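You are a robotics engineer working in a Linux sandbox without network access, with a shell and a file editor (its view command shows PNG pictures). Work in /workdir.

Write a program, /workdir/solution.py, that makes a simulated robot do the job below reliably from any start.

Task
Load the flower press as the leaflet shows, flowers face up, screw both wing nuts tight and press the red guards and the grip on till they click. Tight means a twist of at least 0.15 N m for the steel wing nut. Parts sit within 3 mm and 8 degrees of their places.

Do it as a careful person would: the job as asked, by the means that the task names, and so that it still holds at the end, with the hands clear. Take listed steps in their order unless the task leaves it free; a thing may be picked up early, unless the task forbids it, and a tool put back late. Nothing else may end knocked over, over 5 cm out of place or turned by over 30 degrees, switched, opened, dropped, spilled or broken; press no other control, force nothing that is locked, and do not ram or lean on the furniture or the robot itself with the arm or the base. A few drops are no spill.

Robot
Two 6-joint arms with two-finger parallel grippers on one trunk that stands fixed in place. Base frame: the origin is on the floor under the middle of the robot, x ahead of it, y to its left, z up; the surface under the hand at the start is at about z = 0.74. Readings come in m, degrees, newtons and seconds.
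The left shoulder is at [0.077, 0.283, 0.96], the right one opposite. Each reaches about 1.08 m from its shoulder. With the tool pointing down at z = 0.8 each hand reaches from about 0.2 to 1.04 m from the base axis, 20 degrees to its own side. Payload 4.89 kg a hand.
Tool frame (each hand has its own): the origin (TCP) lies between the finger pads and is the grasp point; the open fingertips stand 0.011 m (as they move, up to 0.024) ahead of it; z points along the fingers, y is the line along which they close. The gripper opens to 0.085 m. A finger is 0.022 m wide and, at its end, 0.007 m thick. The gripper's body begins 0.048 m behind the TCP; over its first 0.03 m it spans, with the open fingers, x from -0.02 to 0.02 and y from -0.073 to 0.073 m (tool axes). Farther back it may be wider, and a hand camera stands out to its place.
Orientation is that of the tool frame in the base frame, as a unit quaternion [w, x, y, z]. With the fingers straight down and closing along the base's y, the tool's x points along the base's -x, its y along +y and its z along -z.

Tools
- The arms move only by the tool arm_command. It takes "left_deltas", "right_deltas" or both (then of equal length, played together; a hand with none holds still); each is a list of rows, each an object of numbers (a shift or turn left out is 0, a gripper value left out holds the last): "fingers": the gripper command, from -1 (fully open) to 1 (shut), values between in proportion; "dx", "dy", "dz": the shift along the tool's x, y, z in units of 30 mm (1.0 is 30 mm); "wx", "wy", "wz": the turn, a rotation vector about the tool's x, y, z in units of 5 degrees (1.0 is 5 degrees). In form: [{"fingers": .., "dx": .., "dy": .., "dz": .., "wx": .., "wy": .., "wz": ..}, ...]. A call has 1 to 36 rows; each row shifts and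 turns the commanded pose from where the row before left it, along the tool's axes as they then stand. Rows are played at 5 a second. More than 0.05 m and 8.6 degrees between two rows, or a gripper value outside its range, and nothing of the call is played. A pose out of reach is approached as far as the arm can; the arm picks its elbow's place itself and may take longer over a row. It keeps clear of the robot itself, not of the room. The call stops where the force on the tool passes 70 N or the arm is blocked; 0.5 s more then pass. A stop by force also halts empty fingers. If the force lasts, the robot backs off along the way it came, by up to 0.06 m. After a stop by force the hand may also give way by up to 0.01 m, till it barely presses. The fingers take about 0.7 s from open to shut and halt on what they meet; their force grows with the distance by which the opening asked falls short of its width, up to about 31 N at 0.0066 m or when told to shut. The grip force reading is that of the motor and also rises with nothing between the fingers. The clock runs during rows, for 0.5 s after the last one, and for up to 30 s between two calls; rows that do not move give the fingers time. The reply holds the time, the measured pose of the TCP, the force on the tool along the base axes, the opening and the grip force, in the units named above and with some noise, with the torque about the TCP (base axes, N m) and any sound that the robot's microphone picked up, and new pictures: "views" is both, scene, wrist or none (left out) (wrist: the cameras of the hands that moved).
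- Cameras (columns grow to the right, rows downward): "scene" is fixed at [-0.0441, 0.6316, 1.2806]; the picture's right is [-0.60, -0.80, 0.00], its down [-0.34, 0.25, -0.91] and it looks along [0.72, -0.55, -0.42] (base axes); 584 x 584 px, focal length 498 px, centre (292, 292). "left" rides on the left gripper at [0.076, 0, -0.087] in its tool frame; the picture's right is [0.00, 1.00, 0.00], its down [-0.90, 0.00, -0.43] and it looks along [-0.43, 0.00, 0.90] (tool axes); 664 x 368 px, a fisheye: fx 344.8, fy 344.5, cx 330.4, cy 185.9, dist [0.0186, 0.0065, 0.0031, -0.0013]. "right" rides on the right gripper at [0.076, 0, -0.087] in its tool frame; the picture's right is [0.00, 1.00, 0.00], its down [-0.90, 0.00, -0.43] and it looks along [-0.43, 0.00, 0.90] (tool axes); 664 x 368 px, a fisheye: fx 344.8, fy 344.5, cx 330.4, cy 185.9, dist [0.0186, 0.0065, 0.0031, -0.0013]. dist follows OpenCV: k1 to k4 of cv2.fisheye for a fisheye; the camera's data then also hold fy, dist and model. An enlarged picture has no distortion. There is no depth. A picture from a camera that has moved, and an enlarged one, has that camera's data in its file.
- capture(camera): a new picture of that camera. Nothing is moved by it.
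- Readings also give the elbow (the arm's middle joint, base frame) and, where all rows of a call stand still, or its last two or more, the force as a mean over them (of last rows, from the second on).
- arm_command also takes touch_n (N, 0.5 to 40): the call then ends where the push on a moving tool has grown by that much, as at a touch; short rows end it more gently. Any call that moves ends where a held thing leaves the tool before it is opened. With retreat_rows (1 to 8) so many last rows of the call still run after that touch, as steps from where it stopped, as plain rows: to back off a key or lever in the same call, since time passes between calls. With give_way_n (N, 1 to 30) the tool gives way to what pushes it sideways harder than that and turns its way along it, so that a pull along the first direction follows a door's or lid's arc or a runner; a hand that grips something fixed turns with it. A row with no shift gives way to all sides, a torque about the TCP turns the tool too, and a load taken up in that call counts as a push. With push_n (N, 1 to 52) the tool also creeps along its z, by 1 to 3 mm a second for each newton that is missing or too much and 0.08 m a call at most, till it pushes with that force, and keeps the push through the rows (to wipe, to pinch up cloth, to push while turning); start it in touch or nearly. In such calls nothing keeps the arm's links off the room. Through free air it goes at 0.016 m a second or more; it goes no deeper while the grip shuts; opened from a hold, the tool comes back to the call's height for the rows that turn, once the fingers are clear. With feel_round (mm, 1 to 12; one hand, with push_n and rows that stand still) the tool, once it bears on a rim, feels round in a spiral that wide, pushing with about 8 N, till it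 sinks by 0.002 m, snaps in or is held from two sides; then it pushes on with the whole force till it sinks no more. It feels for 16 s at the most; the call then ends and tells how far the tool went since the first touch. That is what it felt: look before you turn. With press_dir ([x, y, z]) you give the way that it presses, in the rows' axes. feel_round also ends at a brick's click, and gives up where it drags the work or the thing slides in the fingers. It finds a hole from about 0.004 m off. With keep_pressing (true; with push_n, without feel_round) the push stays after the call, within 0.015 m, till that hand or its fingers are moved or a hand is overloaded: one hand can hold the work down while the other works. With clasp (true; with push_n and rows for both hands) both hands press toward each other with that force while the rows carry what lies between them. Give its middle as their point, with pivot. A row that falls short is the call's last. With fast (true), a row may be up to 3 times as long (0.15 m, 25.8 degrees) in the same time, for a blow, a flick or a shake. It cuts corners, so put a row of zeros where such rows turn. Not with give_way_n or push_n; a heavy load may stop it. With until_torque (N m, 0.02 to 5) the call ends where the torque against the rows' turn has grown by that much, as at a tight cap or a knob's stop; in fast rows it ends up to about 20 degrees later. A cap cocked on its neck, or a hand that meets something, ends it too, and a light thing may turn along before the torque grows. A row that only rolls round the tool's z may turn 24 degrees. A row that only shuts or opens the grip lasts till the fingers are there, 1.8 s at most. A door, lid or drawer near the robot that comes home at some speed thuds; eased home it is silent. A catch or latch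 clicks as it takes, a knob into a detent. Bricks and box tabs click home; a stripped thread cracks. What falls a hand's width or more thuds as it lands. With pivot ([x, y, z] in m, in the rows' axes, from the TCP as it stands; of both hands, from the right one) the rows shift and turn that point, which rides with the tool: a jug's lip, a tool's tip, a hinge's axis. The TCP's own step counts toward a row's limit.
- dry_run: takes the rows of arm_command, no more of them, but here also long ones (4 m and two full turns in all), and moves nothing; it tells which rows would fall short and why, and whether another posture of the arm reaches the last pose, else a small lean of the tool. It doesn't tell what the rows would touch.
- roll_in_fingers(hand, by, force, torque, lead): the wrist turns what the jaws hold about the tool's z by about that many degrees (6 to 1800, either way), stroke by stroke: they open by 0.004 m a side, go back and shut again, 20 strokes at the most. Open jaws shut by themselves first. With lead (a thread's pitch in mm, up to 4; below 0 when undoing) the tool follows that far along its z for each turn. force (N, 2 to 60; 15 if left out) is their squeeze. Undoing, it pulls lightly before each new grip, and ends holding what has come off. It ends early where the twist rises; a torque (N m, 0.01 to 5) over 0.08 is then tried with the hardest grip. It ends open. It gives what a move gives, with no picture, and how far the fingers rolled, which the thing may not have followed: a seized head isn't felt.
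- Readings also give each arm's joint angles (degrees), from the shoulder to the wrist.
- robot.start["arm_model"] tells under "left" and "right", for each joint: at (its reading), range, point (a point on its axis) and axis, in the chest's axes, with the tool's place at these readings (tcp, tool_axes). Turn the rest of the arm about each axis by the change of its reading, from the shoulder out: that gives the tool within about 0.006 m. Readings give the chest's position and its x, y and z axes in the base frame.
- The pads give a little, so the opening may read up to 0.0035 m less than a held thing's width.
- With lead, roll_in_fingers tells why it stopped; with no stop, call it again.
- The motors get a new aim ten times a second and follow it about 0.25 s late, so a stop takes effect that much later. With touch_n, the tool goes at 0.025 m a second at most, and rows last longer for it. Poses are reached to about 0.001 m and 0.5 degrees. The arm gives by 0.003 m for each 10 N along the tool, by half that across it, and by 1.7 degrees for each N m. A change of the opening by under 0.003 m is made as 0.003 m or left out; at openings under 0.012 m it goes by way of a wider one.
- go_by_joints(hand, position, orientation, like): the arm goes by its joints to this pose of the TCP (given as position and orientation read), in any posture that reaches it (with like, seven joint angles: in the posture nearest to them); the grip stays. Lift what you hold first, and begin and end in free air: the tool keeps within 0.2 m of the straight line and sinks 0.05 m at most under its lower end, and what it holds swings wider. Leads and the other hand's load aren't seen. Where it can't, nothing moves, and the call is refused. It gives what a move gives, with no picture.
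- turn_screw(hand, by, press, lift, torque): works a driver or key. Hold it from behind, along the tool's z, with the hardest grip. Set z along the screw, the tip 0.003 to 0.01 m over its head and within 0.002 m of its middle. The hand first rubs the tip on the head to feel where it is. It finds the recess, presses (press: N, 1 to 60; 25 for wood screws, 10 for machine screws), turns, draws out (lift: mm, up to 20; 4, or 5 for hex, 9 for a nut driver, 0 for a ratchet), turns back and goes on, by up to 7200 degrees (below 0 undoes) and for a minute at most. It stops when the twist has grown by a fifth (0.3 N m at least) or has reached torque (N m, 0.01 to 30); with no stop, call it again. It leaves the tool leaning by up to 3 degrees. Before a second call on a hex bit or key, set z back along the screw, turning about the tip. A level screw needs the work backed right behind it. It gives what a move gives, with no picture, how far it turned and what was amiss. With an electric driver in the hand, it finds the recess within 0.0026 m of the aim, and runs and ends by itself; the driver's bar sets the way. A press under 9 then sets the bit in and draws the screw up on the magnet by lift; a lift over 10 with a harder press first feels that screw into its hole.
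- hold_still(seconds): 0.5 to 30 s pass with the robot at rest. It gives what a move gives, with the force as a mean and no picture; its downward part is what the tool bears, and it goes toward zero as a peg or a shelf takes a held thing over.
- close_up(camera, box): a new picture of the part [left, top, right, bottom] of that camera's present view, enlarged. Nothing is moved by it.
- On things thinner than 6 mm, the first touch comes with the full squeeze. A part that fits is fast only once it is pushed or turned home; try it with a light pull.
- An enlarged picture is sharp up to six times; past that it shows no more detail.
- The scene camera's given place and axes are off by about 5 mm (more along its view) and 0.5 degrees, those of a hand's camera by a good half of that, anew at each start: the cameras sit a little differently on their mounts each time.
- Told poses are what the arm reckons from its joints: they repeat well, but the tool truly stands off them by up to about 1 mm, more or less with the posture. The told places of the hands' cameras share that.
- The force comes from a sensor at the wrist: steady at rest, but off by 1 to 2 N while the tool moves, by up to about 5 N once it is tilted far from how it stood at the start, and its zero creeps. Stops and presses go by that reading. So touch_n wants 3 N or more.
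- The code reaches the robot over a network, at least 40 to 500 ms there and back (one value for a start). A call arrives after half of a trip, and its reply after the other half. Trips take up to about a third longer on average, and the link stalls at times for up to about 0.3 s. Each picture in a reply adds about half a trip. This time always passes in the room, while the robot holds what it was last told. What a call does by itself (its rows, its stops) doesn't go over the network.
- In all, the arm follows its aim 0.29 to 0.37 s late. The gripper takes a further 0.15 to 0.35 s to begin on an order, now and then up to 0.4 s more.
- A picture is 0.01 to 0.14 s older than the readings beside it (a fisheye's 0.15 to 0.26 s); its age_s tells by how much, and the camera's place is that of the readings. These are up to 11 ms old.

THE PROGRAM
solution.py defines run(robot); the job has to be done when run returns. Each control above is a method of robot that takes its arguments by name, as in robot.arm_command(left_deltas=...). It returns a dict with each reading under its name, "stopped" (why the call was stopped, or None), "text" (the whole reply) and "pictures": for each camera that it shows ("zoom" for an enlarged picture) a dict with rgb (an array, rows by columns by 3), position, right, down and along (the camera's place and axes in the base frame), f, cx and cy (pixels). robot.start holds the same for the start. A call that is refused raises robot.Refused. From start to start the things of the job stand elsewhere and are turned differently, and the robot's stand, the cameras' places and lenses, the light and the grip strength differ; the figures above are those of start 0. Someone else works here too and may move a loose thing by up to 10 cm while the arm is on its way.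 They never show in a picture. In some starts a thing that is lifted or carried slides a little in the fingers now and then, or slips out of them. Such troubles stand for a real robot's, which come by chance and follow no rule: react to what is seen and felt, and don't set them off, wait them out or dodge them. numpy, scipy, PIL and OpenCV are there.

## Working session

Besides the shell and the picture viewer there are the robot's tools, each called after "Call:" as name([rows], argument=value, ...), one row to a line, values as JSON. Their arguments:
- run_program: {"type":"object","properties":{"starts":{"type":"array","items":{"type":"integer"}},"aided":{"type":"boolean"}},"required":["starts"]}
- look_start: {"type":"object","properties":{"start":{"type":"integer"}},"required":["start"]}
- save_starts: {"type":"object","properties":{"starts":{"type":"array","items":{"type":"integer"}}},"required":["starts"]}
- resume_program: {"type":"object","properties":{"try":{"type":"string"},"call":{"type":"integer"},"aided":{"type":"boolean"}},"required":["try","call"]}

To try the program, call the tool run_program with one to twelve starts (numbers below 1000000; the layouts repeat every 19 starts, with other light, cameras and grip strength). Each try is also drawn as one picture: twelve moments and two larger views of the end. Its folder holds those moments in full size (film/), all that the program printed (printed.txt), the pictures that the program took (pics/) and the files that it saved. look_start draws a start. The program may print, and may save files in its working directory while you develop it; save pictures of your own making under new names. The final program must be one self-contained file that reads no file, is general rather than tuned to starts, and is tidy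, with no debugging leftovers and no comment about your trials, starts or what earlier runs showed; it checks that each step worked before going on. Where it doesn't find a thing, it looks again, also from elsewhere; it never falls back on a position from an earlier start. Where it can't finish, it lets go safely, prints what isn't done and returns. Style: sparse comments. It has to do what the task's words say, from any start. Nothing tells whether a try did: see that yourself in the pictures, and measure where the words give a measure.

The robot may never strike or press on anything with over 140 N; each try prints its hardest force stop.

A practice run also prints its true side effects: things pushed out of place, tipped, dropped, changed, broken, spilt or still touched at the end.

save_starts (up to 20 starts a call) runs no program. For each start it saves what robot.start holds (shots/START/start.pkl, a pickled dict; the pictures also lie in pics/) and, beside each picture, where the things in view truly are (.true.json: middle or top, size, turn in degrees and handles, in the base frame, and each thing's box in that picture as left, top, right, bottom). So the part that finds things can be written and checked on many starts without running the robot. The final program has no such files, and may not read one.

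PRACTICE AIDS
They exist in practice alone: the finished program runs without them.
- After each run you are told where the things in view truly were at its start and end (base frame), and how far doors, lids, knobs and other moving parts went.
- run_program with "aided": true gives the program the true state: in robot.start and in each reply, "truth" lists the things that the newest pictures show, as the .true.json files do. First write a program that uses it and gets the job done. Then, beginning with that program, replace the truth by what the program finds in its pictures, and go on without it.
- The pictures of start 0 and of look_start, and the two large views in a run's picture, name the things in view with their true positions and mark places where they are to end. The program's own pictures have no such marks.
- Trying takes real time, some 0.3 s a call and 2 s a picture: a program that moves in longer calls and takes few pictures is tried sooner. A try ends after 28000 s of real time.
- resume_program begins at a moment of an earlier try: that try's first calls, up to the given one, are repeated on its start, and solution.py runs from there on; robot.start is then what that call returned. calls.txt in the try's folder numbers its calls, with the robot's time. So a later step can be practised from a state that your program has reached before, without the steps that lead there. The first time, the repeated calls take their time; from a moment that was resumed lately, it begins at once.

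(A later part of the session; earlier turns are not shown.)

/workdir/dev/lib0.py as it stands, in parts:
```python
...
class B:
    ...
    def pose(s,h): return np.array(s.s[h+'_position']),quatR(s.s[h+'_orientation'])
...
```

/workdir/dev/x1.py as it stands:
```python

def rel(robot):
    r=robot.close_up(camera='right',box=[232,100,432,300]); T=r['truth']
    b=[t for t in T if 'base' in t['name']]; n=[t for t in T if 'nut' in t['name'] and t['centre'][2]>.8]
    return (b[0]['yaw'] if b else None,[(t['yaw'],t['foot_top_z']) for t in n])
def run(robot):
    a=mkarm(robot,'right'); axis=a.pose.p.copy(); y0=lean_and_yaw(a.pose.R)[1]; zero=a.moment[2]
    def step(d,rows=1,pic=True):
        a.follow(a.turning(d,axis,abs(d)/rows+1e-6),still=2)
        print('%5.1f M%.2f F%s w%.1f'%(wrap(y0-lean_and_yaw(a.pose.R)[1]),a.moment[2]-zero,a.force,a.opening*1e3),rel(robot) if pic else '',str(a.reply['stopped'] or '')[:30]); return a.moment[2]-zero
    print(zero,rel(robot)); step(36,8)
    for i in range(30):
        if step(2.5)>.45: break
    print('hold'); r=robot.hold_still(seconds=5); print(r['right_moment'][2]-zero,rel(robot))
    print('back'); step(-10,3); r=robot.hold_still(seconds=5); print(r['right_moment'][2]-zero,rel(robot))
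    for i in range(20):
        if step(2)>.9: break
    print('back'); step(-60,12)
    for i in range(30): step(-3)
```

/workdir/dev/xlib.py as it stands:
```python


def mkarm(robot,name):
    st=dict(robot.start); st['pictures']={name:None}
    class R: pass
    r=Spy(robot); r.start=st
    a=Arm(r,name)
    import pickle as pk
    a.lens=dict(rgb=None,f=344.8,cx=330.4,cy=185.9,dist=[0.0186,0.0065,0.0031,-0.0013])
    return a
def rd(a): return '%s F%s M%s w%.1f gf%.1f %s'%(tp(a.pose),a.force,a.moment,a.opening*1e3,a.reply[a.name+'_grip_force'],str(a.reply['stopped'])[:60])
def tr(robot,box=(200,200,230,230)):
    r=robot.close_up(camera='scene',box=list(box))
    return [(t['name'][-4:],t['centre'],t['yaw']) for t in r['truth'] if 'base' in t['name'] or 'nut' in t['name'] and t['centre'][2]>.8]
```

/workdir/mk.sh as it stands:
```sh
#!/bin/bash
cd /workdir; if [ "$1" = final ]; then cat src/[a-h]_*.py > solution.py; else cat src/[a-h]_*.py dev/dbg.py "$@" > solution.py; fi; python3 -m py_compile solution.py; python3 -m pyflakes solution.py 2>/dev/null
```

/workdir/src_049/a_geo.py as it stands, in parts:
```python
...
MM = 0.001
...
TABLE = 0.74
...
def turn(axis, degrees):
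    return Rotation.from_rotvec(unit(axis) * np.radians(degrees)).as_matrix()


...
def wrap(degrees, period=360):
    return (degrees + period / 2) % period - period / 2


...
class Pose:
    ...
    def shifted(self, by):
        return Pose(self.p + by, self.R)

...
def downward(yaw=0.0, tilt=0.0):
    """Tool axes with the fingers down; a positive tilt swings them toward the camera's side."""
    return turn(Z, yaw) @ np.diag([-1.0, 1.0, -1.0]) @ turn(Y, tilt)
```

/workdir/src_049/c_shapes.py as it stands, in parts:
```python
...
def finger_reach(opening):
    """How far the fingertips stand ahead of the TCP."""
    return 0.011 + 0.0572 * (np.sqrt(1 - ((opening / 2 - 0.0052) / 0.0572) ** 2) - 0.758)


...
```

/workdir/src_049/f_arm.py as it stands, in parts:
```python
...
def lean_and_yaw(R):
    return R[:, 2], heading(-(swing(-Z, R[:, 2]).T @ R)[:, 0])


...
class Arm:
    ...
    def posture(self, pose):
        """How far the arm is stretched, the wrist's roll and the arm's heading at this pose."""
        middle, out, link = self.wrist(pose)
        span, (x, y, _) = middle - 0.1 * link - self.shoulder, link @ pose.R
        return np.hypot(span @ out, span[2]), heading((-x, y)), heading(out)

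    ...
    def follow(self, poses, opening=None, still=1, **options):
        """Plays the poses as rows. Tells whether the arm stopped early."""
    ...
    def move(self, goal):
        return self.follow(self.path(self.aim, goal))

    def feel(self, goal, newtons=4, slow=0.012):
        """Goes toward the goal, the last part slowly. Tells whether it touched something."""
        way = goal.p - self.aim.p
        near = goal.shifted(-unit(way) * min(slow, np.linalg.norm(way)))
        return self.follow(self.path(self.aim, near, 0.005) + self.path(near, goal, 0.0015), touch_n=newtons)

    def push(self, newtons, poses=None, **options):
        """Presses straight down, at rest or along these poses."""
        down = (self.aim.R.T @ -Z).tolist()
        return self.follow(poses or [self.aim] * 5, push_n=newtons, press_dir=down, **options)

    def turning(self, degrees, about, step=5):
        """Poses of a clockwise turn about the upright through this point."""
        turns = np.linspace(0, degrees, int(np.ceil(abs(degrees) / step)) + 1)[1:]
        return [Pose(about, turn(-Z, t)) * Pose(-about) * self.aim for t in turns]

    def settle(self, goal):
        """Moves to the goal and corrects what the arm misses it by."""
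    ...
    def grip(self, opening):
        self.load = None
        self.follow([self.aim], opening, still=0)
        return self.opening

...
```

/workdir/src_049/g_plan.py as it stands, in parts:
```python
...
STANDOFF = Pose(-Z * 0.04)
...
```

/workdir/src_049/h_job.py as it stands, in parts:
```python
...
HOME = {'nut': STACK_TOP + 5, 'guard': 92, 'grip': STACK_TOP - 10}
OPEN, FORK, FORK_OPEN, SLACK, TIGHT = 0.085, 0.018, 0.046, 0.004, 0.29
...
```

Call:
resume_program(try="050_start52", call=497, aided=true)

```text
start 52: the program ran to its end; ended at 1399 s after 171 calls; force stops 0; side effects: none; picture: runs/051_start52/film.png
truly, at the start (base frame, m): flower press base middle [0.777, -0.021, 0.79], turned 176.0 degrees; corrugated divider middle [0.739, 0.077, 0.752], turned -2.0 degrees; flower blotter middle [0.73, -0.403, 0.752], turned -2.0 degrees; corrugated divider middle [0.73, 0.161, 0.752], turned 0.0 degrees; flower blotter middle [0.729, -0.269, 0.752], turned 0.0 degrees; corrugated divider middle [0.704, 0.225, 0.752], turned 0.0 degrees; flower blotter middle [0.722, -0.338, 0.752], turned 1.0 degrees; corrugated divider middle [0.653, 0.293, 0.751], turned -3.0 degrees; flower blotter middle [0.71, -0.502, 0.752], turned 2.0 degrees; corrugated divider middle [0.75, 0.394, 0.752], turned -15.0 degrees; flower press top middle [0.819, -0.181, 0.753], turned -15.0 degrees; thick washer middle [0.593, 0.196, 0.742], turned -80.0 degrees; thick washer middle [0.596, 0.37, 0.75], turned -95.0 degrees; steel wing nut middle [0.581, -0.528, 0.747], turned 53.0 degrees; steel wing nut middle [0.57, -0.468, 0.747], turned 2.0 degrees; stud guard middle [0.868, 0.174, 0.748], turned 22.0 degrees
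truly, at the end (base frame, m): flower press base middle [0.754, -0.03, 0.79], turned 166.0 degrees; corrugated divider middle [0.755, -0.031, 0.758], turned -15.0 degrees; flower blotter middle [0.754, -0.03, 0.762], turned -14.0 degrees; corrugated divider middle [0.754, -0.03, 0.79], turned -13.0 degrees; flower blotter middle [0.754, -0.03, 0.77], turned -14.0 degrees; corrugated divider middle [0.755, -0.031, 0.782], turned -14.0 degrees; flower blotter middle [0.754, -0.03, 0.778], turned -14.0 degrees; corrugated divider middle [0.754, -0.03, 0.766], turned -15.0 degrees; flower blotter middle [0.754, -0.03, 0.786], turned -14.0 degrees; corrugated divider middle [0.755, -0.03, 0.774], turned -14.0 degrees; flower press top middle [0.754, -0.03, 0.798], turned -13.0 degrees; thick washer middle [0.814, -0.045, 0.806], turned -91.0 degrees; thick washer middle [0.695, -0.016, 0.806], turned 158.0 degrees; steel wing nut middle [0.581, -0.528, 0.747], turned 53.0 degrees; steel wing nut middle [0.813, -0.045, 0.817], turned -90.0 degrees; stud guard middle [0.854, 0.077, 0.748], turned 14.0 degrees
36.8 M-0.05 F[0.1, -0.8, -0.4] w18.4 (166.0, [(-90.0, [0.808, 0.826])]) 
138.9 M-0.05 F[0.3, -0.9, -0.2] w18.4 (166.0, [(-90.0, [0.808, 0.826])]) 
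141.0 M-0.05 F[0.2, -0.8, 0.2] w18.4 (166.0, [(-90.0, [0.808, 0.826])]) 
back
 80.9 M-0.05 F[0.6, -1.0, 0.2] w18.4 (166.0, [(-90.0, [0.808, 0.826])]) 
 77.9 M-0.06 F[0.3, -0.6, 0.2] w18.4 (166.0, [(-90.0, [0.808, 0.826])]) 
 74.9 M-0.05 F[0.5, -0.8, -0.3] w18.4 (166.0, [(-90.0, [0.808, 0.826])]) 
 71.7 M-0.05 F[0.5, -0.6, -0.6] w18.4 (166.0, [(-90.0, [0.808, 0.826])]) 
 69.1 M-0.05 F[0.9, -0.4, -0.3] w18.4 (166.0, [(-90.0, [0.808, 0.826])]) 
 65.9 M-0.05 F[0.6, -0.6, 0.0] w18.4 (166.0, [(-90.0, [0.808, 0.826])]) 
 62.9 M-0.05 F[0.4, -0.4, 0.1] w18.4 (166.0, [(-90.0, [0.808, 0.826])]) 
 59.8 M-0.05 F[0.1, -0.6, 0.4] w18.4 (166.0, [(-90.0, [0.808, 0.826])]) 
 56.7 M-0.05 F[0.9, -0.4, -0.2] w18.4 (166.0, [(-90.0, [0.808, 0.826])]) 
 53.7 M-0.05 F[0.7, -1.0, 0.3] w18.4 (166.0, [(-90.0, [0.808, 0.826])]) 
 50.7 M-0.05 F[0.4, -0.8, 0.7] w18.4 (166.0, [(-90.0, [0.808, 0.826])]) 
 47.8 M-0.05 F[0.5, -0.2, 0.0] w18.4 (166.0, [(-90.0, [0.808, 0.826])]) 
 44.8 M-0.05 F[0.5, -0.7, 0.4] w18.4 (166.0, [(-90.0, [0.808, 0.826])]) 
 41.8 M-0.05 F[0.0, -0.7, 0.3] w18.4 (166.0, [(-90.0, [0.808, 0.826])]) 
 38.8 M-0.04 F[0.0, -0.4, 0.4] w18.4 (166.0, [(-90.0, [0.808, 0.826])]) 
 35.8 M-0.05 F[0.9, -0.8, 0.1] w18.4 (166.0, [(-90.0, [0.808, 0.826])]) 
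 32.7 M-0.04 F[0.8, -0.5, -0.1] w18.4 (166.0, [(-90.0, [0.808, 0.826])]) 
 29.8 M-0.05 F[0.5, 0.0, 0.2] w18.4 (166.0, [(-90.0, [0.808, 0.826])]) 
 26.7 M-0.04 F[0.7, -0.9, 0.1] w18.4 (166.0, [(-90.0, [0.808, 0.826])]) 
 23.7 M-0.05 F[0.7, -0.8, -0.4] w18.4 (166.0, [(-90.0, [0.808, 0.826])]) 
 20.7 M-0.04 F[0.3, -0.6, -0.1] w18.4 (166.0, [(-90.0, [0.808, 0.826])]) 
 17.8 M-0.04 F[0.1, -0.2, 0.2] w18.4 (166.0, [(-90.0, [0.808, 0.826])]) 
 14.8 M-0.05 F[0.7, -0.4, -0.6] w18.4 (166.0, [(-90.0, [0.808, 0.826])]) 
 11.7 M-0.04 F[0.7, -0.5, -0.2] w18.4 (166.0, [(-90.0, [0.808, 0.826])]) 
  8.9 M-0.04 F[-0.1, -0.7, -0.2] w18.4 (166.0, [(-90.0, [0.808, 0.826])]) 
  5.8 M-0.04 F[0.3, -0.6, -0.3] w18.4 (166.0, [(-90.0, [0.808, 0.826])]) 
  2.7 M-0.05 F[0.2, -0.3, -0.1] w18.4 (166.0, [(-90.0, [0.808, 0.826])]) 
  0.2 M-0.05 F[0.7, -0.3, 0.1] w18.4 (166.0, [(-90.0, [0.808, 0.826])]) 
 -3.0 M-0.04 F[0.8, -0.6, 0.0] w18.4 (166.0, [(-90.0, [0.808, 0.826])]) 
 -6.2 M-0.05 F[0.2, -0.5, 0.3] w18.4 (166.0, [(-90.0, [0.808, 0.826])]) 
 -9.2 M-0.04 F[0.7, -0.5, 0.1] w18.4 (166.0, [(-90.0, [0.808, 0.826])])
```

```bash
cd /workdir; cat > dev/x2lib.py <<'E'

def tru(robot,cam='right'):
    r=robot.close_up(camera=cam,box=[148,0,516,368]); T=r['truth']
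    b=[t for t in T if 'base' in t['name']]; n=[t for t in T if 'nut' in t['name'] and t['centre'][2]>.8]
    return b[0],n
class Rig:
    def __init__(s,robot):
        s.robot=robot; a=s.a=mkarm(robot,'right'); h=s.h=mkarm(robot,'left')
        a.grip(FORK_OPEN); a.move(a.aim.shifted(Z*.05)); h.move(h.aim*STANDOFF); h.move(h.aim.shifted(Z*.05))
        b,n=tru(robot); P=Pose([*b['centre'][:2],TABLE],turn(Z,b['yaw']))
        R=downward(b['yaw']-180,-50)
        hold=Pose(P([.066,0,.060])-R@Z*.008,R); h.move(hold*Pose(-Z*.06)); h.grip(.07); h.feel(hold); h.grip(0); print('hold',rd(h))
        b,n=tru(robot); print(b,n)
        poses=[Pose([*n[0]['centre'][:2],TABLE+(HOME['nut']+4.4)*MM+finger_reach(FORK)],downward(n[0]['yaw']+d)) for d in (0,180)]
        s.fork=min(poses,key=lambda p:abs(a.posture(p)[1]-45)); print('roll',a.posture(s.fork)[1])
        a.move(s.fork.shifted(Z*.04)); a.feel(s.fork); a.settle(s.fork); a.grip(FORK); s.zero=a.moment[2]; s.y=0; print('fork',rd(a))
    def show(s,tag=''):
        a=s.a; b,n=tru(s.robot); r=s.robot.hold_still(seconds=.5)
        s.line='%s%4.0f M%.2f/%.2f n%4.0f b%.0f F%.0f,%.0f'%(tag,s.y,a.moment[2]-s.zero,r['right_moment'][2]-s.zero,wrap(n[0]['yaw']-b['yaw']),b['yaw'],np.hypot(*a.force[:2]),a.force[2])
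        print(s.line,end=' | ')
    def step(s,d,rows=1,show=True,**k):
        a=s.a; y0=lean_and_yaw(a.pose.R)[1]
        st=a.follow(a.turning(d,s.fork.p,abs(d)/rows+1e-6),**k); s.y+=wrap(y0-lean_and_yaw(a.pose.R)[1])
        if show: s.show('S' if st else '')
        return a.moment[2]-s.zero
E
cat > dev/x2.py <<'E'

def run(robot):
    g=Rig(robot); g.show(); g.step(-24,6)
    for i in range(10): g.step(-2.5)
    for i in range(8): g.step(-12,3)
    print('TIGHTEN'); g.step(60,12)
    for i in range(40):
        if g.step(4 if abs(g.a.moment[2]-g.zero)>.13 else 8,2)>.5: break
    print('done')
E
./mk.sh dev/xlib.py dev/x2lib.py dev/x2.py
```

```text
(no output)
```

Call:
resume_program(try="050_start52", call=497, aided=true)

```text
start 52: the program ran to its end; ended at 1388 s after 141 calls; force stops 0; side effects: gw press top is still touched; picture: runs/052_start52/film.png
truly, at the start (base frame, m): flower press base middle [0.777, -0.021, 0.79], turned 176.0 degrees; corrugated divider middle [0.739, 0.077, 0.752], turned -2.0 degrees; flower blotter middle [0.73, -0.403, 0.752], turned -2.0 degrees; corrugated divider middle [0.73, 0.161, 0.752], turned 0.0 degrees; flower blotter middle [0.729, -0.269, 0.752], turned 0.0 degrees; corrugated divider middle [0.704, 0.225, 0.752], turned 0.0 degrees; flower blotter middle [0.722, -0.338, 0.752], turned 1.0 degrees; corrugated divider middle [0.653, 0.293, 0.751], turned -3.0 degrees; flower blotter middle [0.71, -0.502, 0.752], turned 2.0 degrees; corrugated divider middle [0.75, 0.394, 0.752], turned -15.0 degrees; flower press top middle [0.819, -0.181, 0.753], turned -15.0 degrees; thick washer middle [0.593, 0.196, 0.742], turned -80.0 degrees; thick washer middle [0.596, 0.37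, 0.75], turned -95.0 degrees; steel wing nut middle [0.581, -0.528, 0.747], turned 53.0 degrees; steel wing nut middle [0.57, -0.468, 0.747], turned 2.0 degrees; stud guard middle [0.868, 0.174, 0.748], turned 22.0 degrees
truly, at the end (base frame, m): flower press base middle [0.779, -0.02, 0.79], turned 175.0 degrees; corrugated divider middle [0.78, -0.02, 0.758], turned -6.0 degrees; flower blotter middle [0.779, -0.02, 0.762], turned -5.0 degrees; corrugated divider middle [0.779, -0.02, 0.789], turned -4.0 degrees; flower blotter middle [0.779, -0.019, 0.77], turned -5.0 degrees; corrugated divider middle [0.78, -0.021, 0.782], turned -5.0 degrees; flower blotter middle [0.779, -0.019, 0.778], turned -5.0 degrees; corrugated divider middle [0.78, -0.02, 0.766], turned -5.0 degrees; flower blotter middle [0.779, -0.02, 0.786], turned -4.0 degrees; corrugated divider middle [0.78, -0.02, 0.774], turned -5.0 degrees; flower press top middle [0.779, -0.02, 0.797], turned -4.0 degrees; thick washer middle [0.84, -0.025, 0.806], turned -80.0 degrees; thick washer middle [0.718, -0.015, 0.806], turned 167.0 degrees; steel wing nut middle [0.581, -0.528, 0.747], turned 53.0 degrees; steel wing nut middle [0.84, -0.025, 0.817], turned -82.0 degrees; stud guard middle [0.854, 0.077, 0.748], turned 14.0 degrees
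hold (706.8 -14.8 805.4 y-4 t49.7) F[0.8, 1.3, 0.8] M[-0.04, 0.18, -0.2] w47.9 gf43.4 None
{'name': 'flower press base', 'centre': [0.779, -0.02, 0.79], 'size': [0.17, 0.056, 0.1], 'yaw': 176.0, 'tilt': 0, 'foot_top_z': [0.74, 0.84]} [{'name': 'steel wing nut', 'centre': [0.84, -0.024, 0.817], 'size': [0.038, 0.014, 0.018], 'yaw': -34.0, 'tilt': 0, 'foot_top_z': [0.808, 0.826]}]
roll 52.10507810124884
fork (840.2 -24.0 837.2 y-34 t0.2) F[0.4, 0.2, 0.4] M[-0.03, 0.08, 0.03] w18.0 gf0.1 None
   0 M0.00/0.00 n 150 b176 F0,0 |  -24 M0.01/0.01 n 150 b176 F1,0 |  -27 M0.00/0.00 n 150 b176 F1,1 |  -29 M0.00/0.00 n 150 b176 F1,0 |  -32 M-0.02/-0.01 n 150 b176 F1,-0 |  -34 M-0.03/-0.02 n 152 b176 F1,1 |  -36 M-0.03/-0.02 n 155 b176 F1,0 |  -39 M-0.03/-0.03 n 157 b176 F1,0 |  -42 M-0.04/-0.03 n 160 b176 F1,-0 |  -44 M-0.03/-0.02 n 162 b176 F1,0 |  -46 M-0.02/-0.02 n 165 b176 F1,-0 |  -49 M-0.03/-0.03 n 167 b176 F1,0 |  -61 M-0.03/-0.03 n 179 b176 F0,1 |  -73 M-0.02/-0.01 n-169 b176 F1,0 |  -85 M-0.04/-0.03 n-157 b176 F1,0 |  -97 M-0.03/-0.03 n-145 b176 F1,0 | -109 M-0.03/-0.03 n-133 b176 F0,0 | -121 M-0.04/-0.03 n-121 b176 F1,0 | -133 M-0.04/-0.03 n-109 b176 F1,0 | -145 M-0.03/-0.03 n -97 b176 F1,-1 | TIGHTEN
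 -85 M-0.01/-0.01 n -97 b176 F1,0 |  -77 M0.02/0.02 n-101 b176 F1,0 |  -69 M0.04/0.03 n-109 b176 F1,0 |  -61 M0.02/0.02 n-117 b176 F1,0 |  -53 M0.03/0.02 n-125 b176 F1,-0 |  -45 M0.02/0.01 n-133 b176 F1,-0 |  -37 M0.03/0.03 n-141 b176 F1,-0 |  -29 M0.01/0.01 n-149 b176 F1,0 |  -21 M0.02/0.01 n-157 b176 F1,-0 |  -13 M0.03/0.02 n-165 b176 F1,-0 |   -5 M0.03/0.02 n-173 b176 F1,-0 |    3 M0.03/0.02 n 179 b176 F1,-0 |   11 M0.03/0.02 n 171 b176 F1,0 |   19 M0.02/0.02 n 163 b176 F1,0 |   27 M0.02/0.01 n 155 b176 F1,-0 |   35 M0.03/0.02 n 147 b176 F1,-0 |   43 M0.03/0.02 n 139 b176 F1,-0 |   51 M0.03/0.02 n 131 b176 F1,0 |   59 M0.03/0.02 n 123 b176 F1,0 |   67 M0.04/0.03 n 115 b176 F1,-0 |   75 M0.04/0.03 n 107 b176 F1,-0 |   82 M0.57/0.16 n 104 b174 F2,0 | done
```

```bash
cd /workdir; cat > dev/x2.py <<'E'

def run(robot):
    g=Rig(robot); g.show(); g.step(66,14)
    def up(limit,n):
        for i in range(n):
            if g.step(2)>limit: break
    def undo():
        print('\nUNDO'); g.step(-56,12)
        for i in range(10): g.step(-2)
        for i in range(6): g.step(-8,2)
    print('\nTIGHTEN'); up(.35,12); undo()
    print('\nTIGHTEN'); g.step(70-g.y,20); up(1.2,24); undo()
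E
./mk.sh dev/xlib.py dev/x2lib.py dev/x2.py
```

```text
(no output)
```

Call:
resume_program(try="050_start52", call=497, aided=true)

```text
start 52: the program ran to its end; ended at 1470 s after 225 calls; force stops 0; side effects: gw press top is still touched; gw press nut is still touched; picture: runs/053_start52/film.png
truly, at the start (base frame, m): flower press base middle [0.777, -0.021, 0.79], turned 176.0 degrees; corrugated divider middle [0.739, 0.077, 0.752], turned -2.0 degrees; flower blotter middle [0.73, -0.403, 0.752], turned -2.0 degrees; corrugated divider middle [0.73, 0.161, 0.752], turned 0.0 degrees; flower blotter middle [0.729, -0.269, 0.752], turned 0.0 degrees; corrugated divider middle [0.704, 0.225, 0.752], turned 0.0 degrees; flower blotter middle [0.722, -0.338, 0.752], turned 1.0 degrees; corrugated divider middle [0.653, 0.293, 0.751], turned -3.0 degrees; flower blotter middle [0.71, -0.502, 0.752], turned 2.0 degrees; corrugated divider middle [0.75, 0.394, 0.752], turned -15.0 degrees; flower press top middle [0.819, -0.181, 0.753], turned -15.0 degrees; thick washer middle [0.593, 0.196, 0.742], turned -80.0 degrees; thick washer middle [0.596, 0.37, 0.75], turned -95.0 degrees; steel wing nut middle [0.581, -0.528, 0.747], turned 53.0 degrees; steel wing nut middle [0.57, -0.468, 0.747], turned 2.0 degrees; stud guard middle [0.868, 0.174, 0.748], turned 22.0 degrees
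truly, at the end (base frame, m): flower press base middle [0.779, -0.02, 0.79], turned 175.0 degrees; corrugated divider middle [0.78, -0.021, 0.758], turned -6.0 degrees; flower blotter middle [0.78, -0.02, 0.762], turned -5.0 degrees; corrugated divider middle [0.78, -0.02, 0.789], turned -5.0 degrees; flower blotter middle [0.78, -0.02, 0.77], turned -5.0 degrees; corrugated divider middle [0.78, -0.021, 0.782], turned -5.0 degrees; flower blotter middle [0.78, -0.02, 0.778], turned -5.0 degrees; corrugated divider middle [0.78, -0.02, 0.766], turned -6.0 degrees; flower blotter middle [0.78, -0.02, 0.786], turned -5.0 degrees; corrugated divider middle [0.781, -0.02, 0.774], turned -5.0 degrees; flower press top middle [0.78, -0.02, 0.797], turned -5.0 degrees; thick washer middle [0.841, -0.025, 0.806], turned -80.0 degrees; thick washer middle [0.719, -0.013, 0.806], turned 166.0 degrees; steel wing nut middle [0.581, -0.528, 0.747], turned 53.0 degrees; steel wing nut middle [0.84, -0.026, 0.817], turned -60.0 degrees; stud guard middle [0.854, 0.077, 0.748], turned 14.0 degrees
gf0.1 None
   0 M0.00/0.00 n 150 b176 F1,0 |   66 M0.04/0.03 n 116 b176 F1,0 | 
TIGHTEN
  68 M0.05/0.04 n 114 b176 F1,-0 |   70 M0.05/0.03 n 112 b176 F1,0 |   72 M0.04/0.03 n 110 b176 F1,0 |   74 M0.03/0.02 n 108 b176 F1,0 |   76 M0.04/0.04 n 106 b176 F1,0 |   78 M0.04/0.03 n 104 b176 F1,-0 |   80 M0.13/0.12 n 103 b176 F1,0 |   80 M-0.01/0.99 n 104 b175 F1,-0 |   83 M0.56/0.56 n 103 b175 F1,-0 | 
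UNDO
S  62 M-0.01/-0.01 n 103 b175 F0,-0 |   60 M-0.01/-0.02 n 103 b175 F1,0 |   58 M-0.01/0.00 n 103 b175 F1,-0 |   56 M0.00/0.00 n 103 b175 F1,0 |   54 M0.00/-0.01 n 104 b175 F1,0 |   51 M0.00/0.00 n 104 b175 F1,0 |   50 M0.00/-0.01 n 104 b175 F0,-0 |   48 M-0.02/-0.01 n 104 b175 F1,-0 |   46 M-0.01/-0.01 n 104 b175 F1,-1 |   44 M-0.01/-0.01 n 104 b175 F1,0 |   42 M-0.01/0.00 n 104 b175 F1,0 |   34 M0.00/-0.01 n 104 b175 F1,-1 |   26 M-0.01/-0.01 n 104 b175 F0,-0 |   18 M-0.01/-0.02 n 104 b175 F1,0 |   10 M-0.04/-0.02 n 109 b175 F1,-0 |    2 M-0.04/-0.03 n 117 b175 F1,-0 |   -6 M-0.04/-0.04 n 125 b175 F1,-0 | 
TIGHTEN
  70 M0.04/0.03 n 113 b175 F2,1 |   72 M0.02/0.02 n 111 b175 F1,-0 |   74 M0.04/0.02 n 109 b175 F1,0 |   76 M0.04/0.03 n 107 b175 F1,0 |   78 M0.03/0.02 n 105 b175 F1,0 |   80 M0.04/0.04 n 104 b175 F1,0 |   82 M-0.01/-0.01 n 103 b175 F1,0 |   83 M0.60/0.60 n 104 b174 F2,0 |   84 M0.93/0.91 n 103 b174 F3,-0 |   86 M1.01/1.01 n 103 b174 F3,-0 |   88 M1.08/1.08 n 103 b174 F4,-0 |   91 M0.38/0.35 n 104 b173 F2,0 |   93 M0.44/0.43 n 104 b173 F2,-0 |   95 M0.49/0.48 n 103 b173 F4,-0 |   97 M0.50/0.49 n 103 b173 F3,0 |   99 M0.52/0.52 n 103 b173 F4,0 |  101 M0.56/0.55 n 103 b173 F5,-0 |  103 M0.56/0.56 n 103 b173 F5,-0 |  105 M0.56/0.55 n 103 b173 F5,0 |  107 M0.50/0.49 n 103 b173 F5,0 |  109 M0.50/0.50 n 104 b172 F7,0 |  111 M0.52/0.50 n 104 b172 F7,-0 |  113 M0.51/0.50 n 104 b172 F8,0 |  115 M0.52/0.51 n 104 b172 F8,0 |  117 M0.50/0.49 n 104 b172 F9,-0 | 
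UNDO
S  62 M-0.01/-0.01 n 103 b174 F1,-0 |   60 M-0.01/-0.01 n 103 b174 F0,1 |   58 M-0.01/-0.01 n 103 b174 F0,1 |   56 M0.00/0.00 n 103 b174 F1,0 |   54 M0.00/-0.01 n 104 b174 F0,0 |   52 M0.00/0.00 n 104 b174 F1,0 |   50 M0.00/0.00 n 104 b174 F1,-0 |   48 M0.00/0.00 n 104 b174 F0,0 |   46 M0.00/-0.01 n 104 b174 F0,0 |   44 M-0.01/-0.01 n 104 b174 F1,-0 |   42 M-0.01/-0.01 n 104 b174 F0,0 |   34 M-0.01/-0.01 n 104 b174 F1,0 |   26 M-0.01/0.00 n 104 b174 F1,0 |   18 M-0.01/0.00 n 104 b174 F1,0 |   10 M-0.05/-0.04 n 110 b174 F2,0 |    2 M-0.04/-0.04 n 118 b174 F1,0 |   -6 M-0.06/-0.03 n 125 b175 F4,1 |
```

```bash
cd /workdir; cat > dev/x2.py <<'E'

def run(robot):
    g=Rig(robot); a,h=g.a,g.h; g.step(72,14)
    def to(y):
        for i in range(3):
            if abs(y-g.y)>1: g.step(y-g.y,int(abs(y-g.y)/5)+1,False)
    def up(limit,n):
        for i in range(n):
            if g.step(1.5,still=3)>limit: break
    def undo(n=9):
        print('\nUNDO'); to(g.y-58)
        for i in range(12):
            if g.step(-1,1,False,still=3)<-.02: break
        g.show()
        for i in range(n): g.step(-1,still=3)
    print('\nTIGHTEN'); up(.35,12); undo()
    print('\nTIGHTEN hard'); to(76); up(.9,10); undo()
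    print('\nPRESS'); to(74); h.push(20,keep_pressing=True); g.show()
    for i in range(20):
        if g.step(6 if a.moment[2]-g.zero<.08 else 2,still=3)>.4: break
    y=g.y; to(y-12); print('\nRELEASE',rd(h)); h.push(1); print(rd(h)); g.show(); g.y=y-12; to(y-12); g.y=g.y+0; 
    print('\nUNDO'); to(y-58)
    for i in range(12):
        if g.step(-1,1,False,still=3)<-.02: break
    for i in range(8): g.step(-1,still=3)
    for i in range(8): g.step(-8,2,still=3)
E
./mk.sh dev/xlib.py dev/x2lib.py dev/x2.py
```

```text
(no output)
```

Call:
resume_program(try="050_start52", call=497, aided=true)

```text
start 52: the program ran to its end; ended at 1525 s after 228 calls; force stops 0; side effects: gw press top is still touched; gw press nut is still touched; picture: runs/054_start52/film.png
truly, at the start (base frame, m): flower press base middle [0.777, -0.021, 0.79], turned 176.0 degrees; corrugated divider middle [0.739, 0.077, 0.752], turned -2.0 degrees; flower blotter middle [0.73, -0.403, 0.752], turned -2.0 degrees; corrugated divider middle [0.73, 0.161, 0.752], turned 0.0 degrees; flower blotter middle [0.729, -0.269, 0.752], turned 0.0 degrees; corrugated divider middle [0.704, 0.225, 0.752], turned 0.0 degrees; flower blotter middle [0.722, -0.338, 0.752], turned 1.0 degrees; corrugated divider middle [0.653, 0.293, 0.751], turned -3.0 degrees; flower blotter middle [0.71, -0.502, 0.752], turned 2.0 degrees; corrugated divider middle [0.75, 0.394, 0.752], turned -15.0 degrees; flower press top middle [0.819, -0.181, 0.753], turned -15.0 degrees; thick washer middle [0.593, 0.196, 0.742], turned -80.0 degrees; thick washer middle [0.596, 0.37, 0.75], turned -95.0 degrees; steel wing nut middle [0.581, -0.528, 0.747], turned 53.0 degrees; steel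 wing nut middle [0.57, -0.468, 0.747], turned 2.0 degrees; stud guard middle [0.868, 0.174, 0.748], turned 22.0 degrees
truly, at the end (base frame, m): flower press base middle [0.78, -0.019, 0.79], turned 175.0 degrees; corrugated divider middle [0.781, -0.02, 0.758], turned -5.0 degrees; flower blotter middle [0.78, -0.019, 0.762], turned -5.0 degrees; corrugated divider middle [0.779, -0.019, 0.79], turned -4.0 degrees; flower blotter middle [0.78, -0.019, 0.77], turned -5.0 degrees; corrugated divider middle [0.78, -0.02, 0.782], turned -5.0 degrees; flower blotter middle [0.78, -0.019, 0.778], turned -5.0 degrees; corrugated divider middle [0.78, -0.019, 0.766], turned -5.0 degrees; flower blotter middle [0.779, -0.019, 0.786], turned -4.0 degrees; corrugated divider middle [0.781, -0.019, 0.774], turned -5.0 degrees; flower press top middle [0.779, -0.019, 0.798], turned -4.0 degrees; thick washer middle [0.841, -0.024, 0.806], turned -80.0 degrees; thick washer middle [0.719, -0.013, 0.806], turned 165.0 degrees; steel wing nut middle [0.581, -0.528, 0.747], turned 53.0 degrees; steel wing nut middle [0.84, -0.024, 0.817], turned -11.0 degrees; stud guard middle [0.854, 0.077, 0.748], turned 14.0 degrees
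817], 'size': [0.038, 0.014, 0.018], 'yaw': -34.0, 'tilt': 0, 'foot_top_z': [0.808, 0.826]}]
roll 52.10507810124884
fork (840.2 -24.0 837.3 y-34 t0.2) F[0.5, -0.4, 0.3] M[0.05, 0.09, 0.03] w18.0 gf0.1 None
  72 M0.04/0.04 n 110 b176 F1,0 | 
TIGHTEN
  73 M0.03/0.02 n 109 b176 F1,0 |   75 M0.03/0.02 n 107 b176 F1,-0 |   76 M0.03/0.03 n 106 b176 F1,0 |   78 M0.03/0.03 n 104 b176 F1,-0 |   79 M0.07/0.07 n 103 b176 F1,-0 |   81 M0.18/0.18 n 103 b176 F1,0 |   82 M0.18/0.33 n 103 b175 F1,0 | S  84 M0.00/0.00 n 103 b175 F1,-0 |   84 M0.63/0.63 n 104 b174 F2,0 | 
UNDO
  16 M-0.03/-0.02 n 104 b175 F2,0 |   15 M-0.04/-0.02 n 104 b175 F1,0 |   14 M-0.03/-0.02 n 105 b175 F1,0 |   13 M-0.04/-0.03 n 106 b175 F1,-0 |   12 M-0.03/-0.02 n 107 b175 F0,0 |   11 M-0.03/-0.03 n 108 b175 F1,0 |   10 M-0.04/-0.03 n 109 b175 F1,-0 |    9 M-0.05/-0.05 n 110 b175 F1,-0 |    8 M-0.05/-0.04 n 111 b175 F1,0 |    7 M-0.05/-0.05 n 112 b175 F1,-0 | 
TIGHTEN hard
  77 M0.02/0.01 n 106 b175 F1,-0 |   79 M0.03/0.02 n 104 b175 F0,-0 |   80 M0.06/0.06 n 104 b175 F1,0 |   81 M0.15/0.14 n 103 b175 F1,0 |   83 M-0.01/1.00 n 103 b175 F1,0 |   84 M0.56/0.56 n 104 b174 F2,0 |   85 M0.86/0.84 n 104 b174 F3,0 |   86 M1.02/1.00 n 103 b174 F4,-0 | 
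UNDO
  16 M-0.04/-0.04 n 103 b175 F1,0 |   15 M-0.04/-0.05 n 104 b175 F1,0 |   14 M-0.06/-0.05 n 105 b175 F1,0 |   13 M-0.04/-0.04 n 106 b175 F1,0 |   12 M-0.04/-0.03 n 107 b175 F1,0 |   11 M-0.05/-0.05 n 108 b175 F1,0 |   10 M-0.04/-0.04 n 109 b175 F1,-0 |    9 M-0.04/-0.03 n 110 b175 F1,0 |    8 M-0.04/-0.04 n 111 b175 F1,0 |    7 M-0.05/-0.05 n 112 b175 F1,0 | 
PRESS
  74 M0.03/0.02 n 109 b175 F2,0 |   80 M0.05/0.04 n 104 b175 F2,-1 |   85 M0.57/0.57 n 103 b175 F3,0 | 
RELEASE (707.1 -14.9 804.0 y-4 t50.7) F[-0.1, 3.2, 21.2] M[0.09, 0.07, -0.14] w47.9 gf43.8 None
(707.2 -14.7 805.2 y-5 t50.1) F[2.0, -0.4, 1.7] M[-0.06, 0.02, -0.34] w47.9 gf42.9 None
  74 M0.00/0.00 n 103 b175 F2,0 | 
UNDO
  16 M-0.04/-0.04 n 103 b175 F2,0 |   15 M-0.04/-0.04 n 104 b175 F1,1 |   14 M-0.04/-0.04 n 105 b175 F1,0 |   13 M-0.03/-0.04 n 106 b175 F1,0 |   12 M-0.04/-0.05 n 107 b175 F1,0 |   11 M-0.05/-0.04 n 108 b175 F1,1 |   10 M-0.05/-0.04 n 109 b175 F1,0 |    9 M-0.05/-0.04 n 110 b175 F1,0 |    1 M-0.04/-0.04 n 118 b175 F1,0 |   -7 M-0.04/-0.04 n 126 b175 F1,0 |  -15 M-0.05/-0.05 n 134 b175 F1,0 |  -23 M-0.03/-0.03 n 142 b175 F1,-0 |  -31 M-0.04/-0.03 n 150 b175 F1,0 |  -39 M-0.04/-0.04 n 158 b175 F2,0 |  -47 M-0.04/-0.03 n 166 b175 F1,0 |  -55 M-0.04/-0.03 n 174 b175 F1,-0 |
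```

```bash
cd /workdir; cat runs/054_start52/printed.txt | cut -c1-1500 | head -8
```

```text
hold (706.8 -14.8 805.4 y-4 t49.7) F[0.8, 1.3, 0.8] M[-0.04, 0.18, -0.2] w47.9 gf43.4 None
{'name': 'flower press base', 'centre': [0.779, -0.02, 0.79], 'size': [0.17, 0.056, 0.1], 'yaw': 176.0, 'tilt': 0, 'foot_top_z': [0.74, 0.84]} [{'name': 'steel wing nut', 'centre': [0.84, -0.024, 0.817], 'size': [0.038, 0.014, 0.018], 'yaw': -34.0, 'tilt': 0, 'foot_top_z': [0.808, 0.826]}]
roll 52.10507810124884
fork (840.2 -24.0 837.3 y-34 t0.2) F[0.5, -0.4, 0.3] M[0.05, 0.09, 0.03] w18.0 gf0.1 None
  72 M0.04/0.04 n 110 b176 F1,0 | 
TIGHTEN
  73 M0.03/0.02 n 109 b176 F1,0 |   75 M0.03/0.02 n 107 b176 F1,-0 |   76 M0.03/0.03 n 106 b176 F1,0 |   78 M0.03/0.03 n 104 b176 F1,-0 |   79 M0.07/0.07 n 103 b176 F1,-0 |   81 M0.18/0.18 n 103 b176 F1,0 |   82 M0.18/0.33 n 103 b175 F1,0 | S  84 M0.00/0.00 n 103 b175 F1,-0 |   84 M0.63/0.63 n 104 b174 F2,0 | 
UNDO
```

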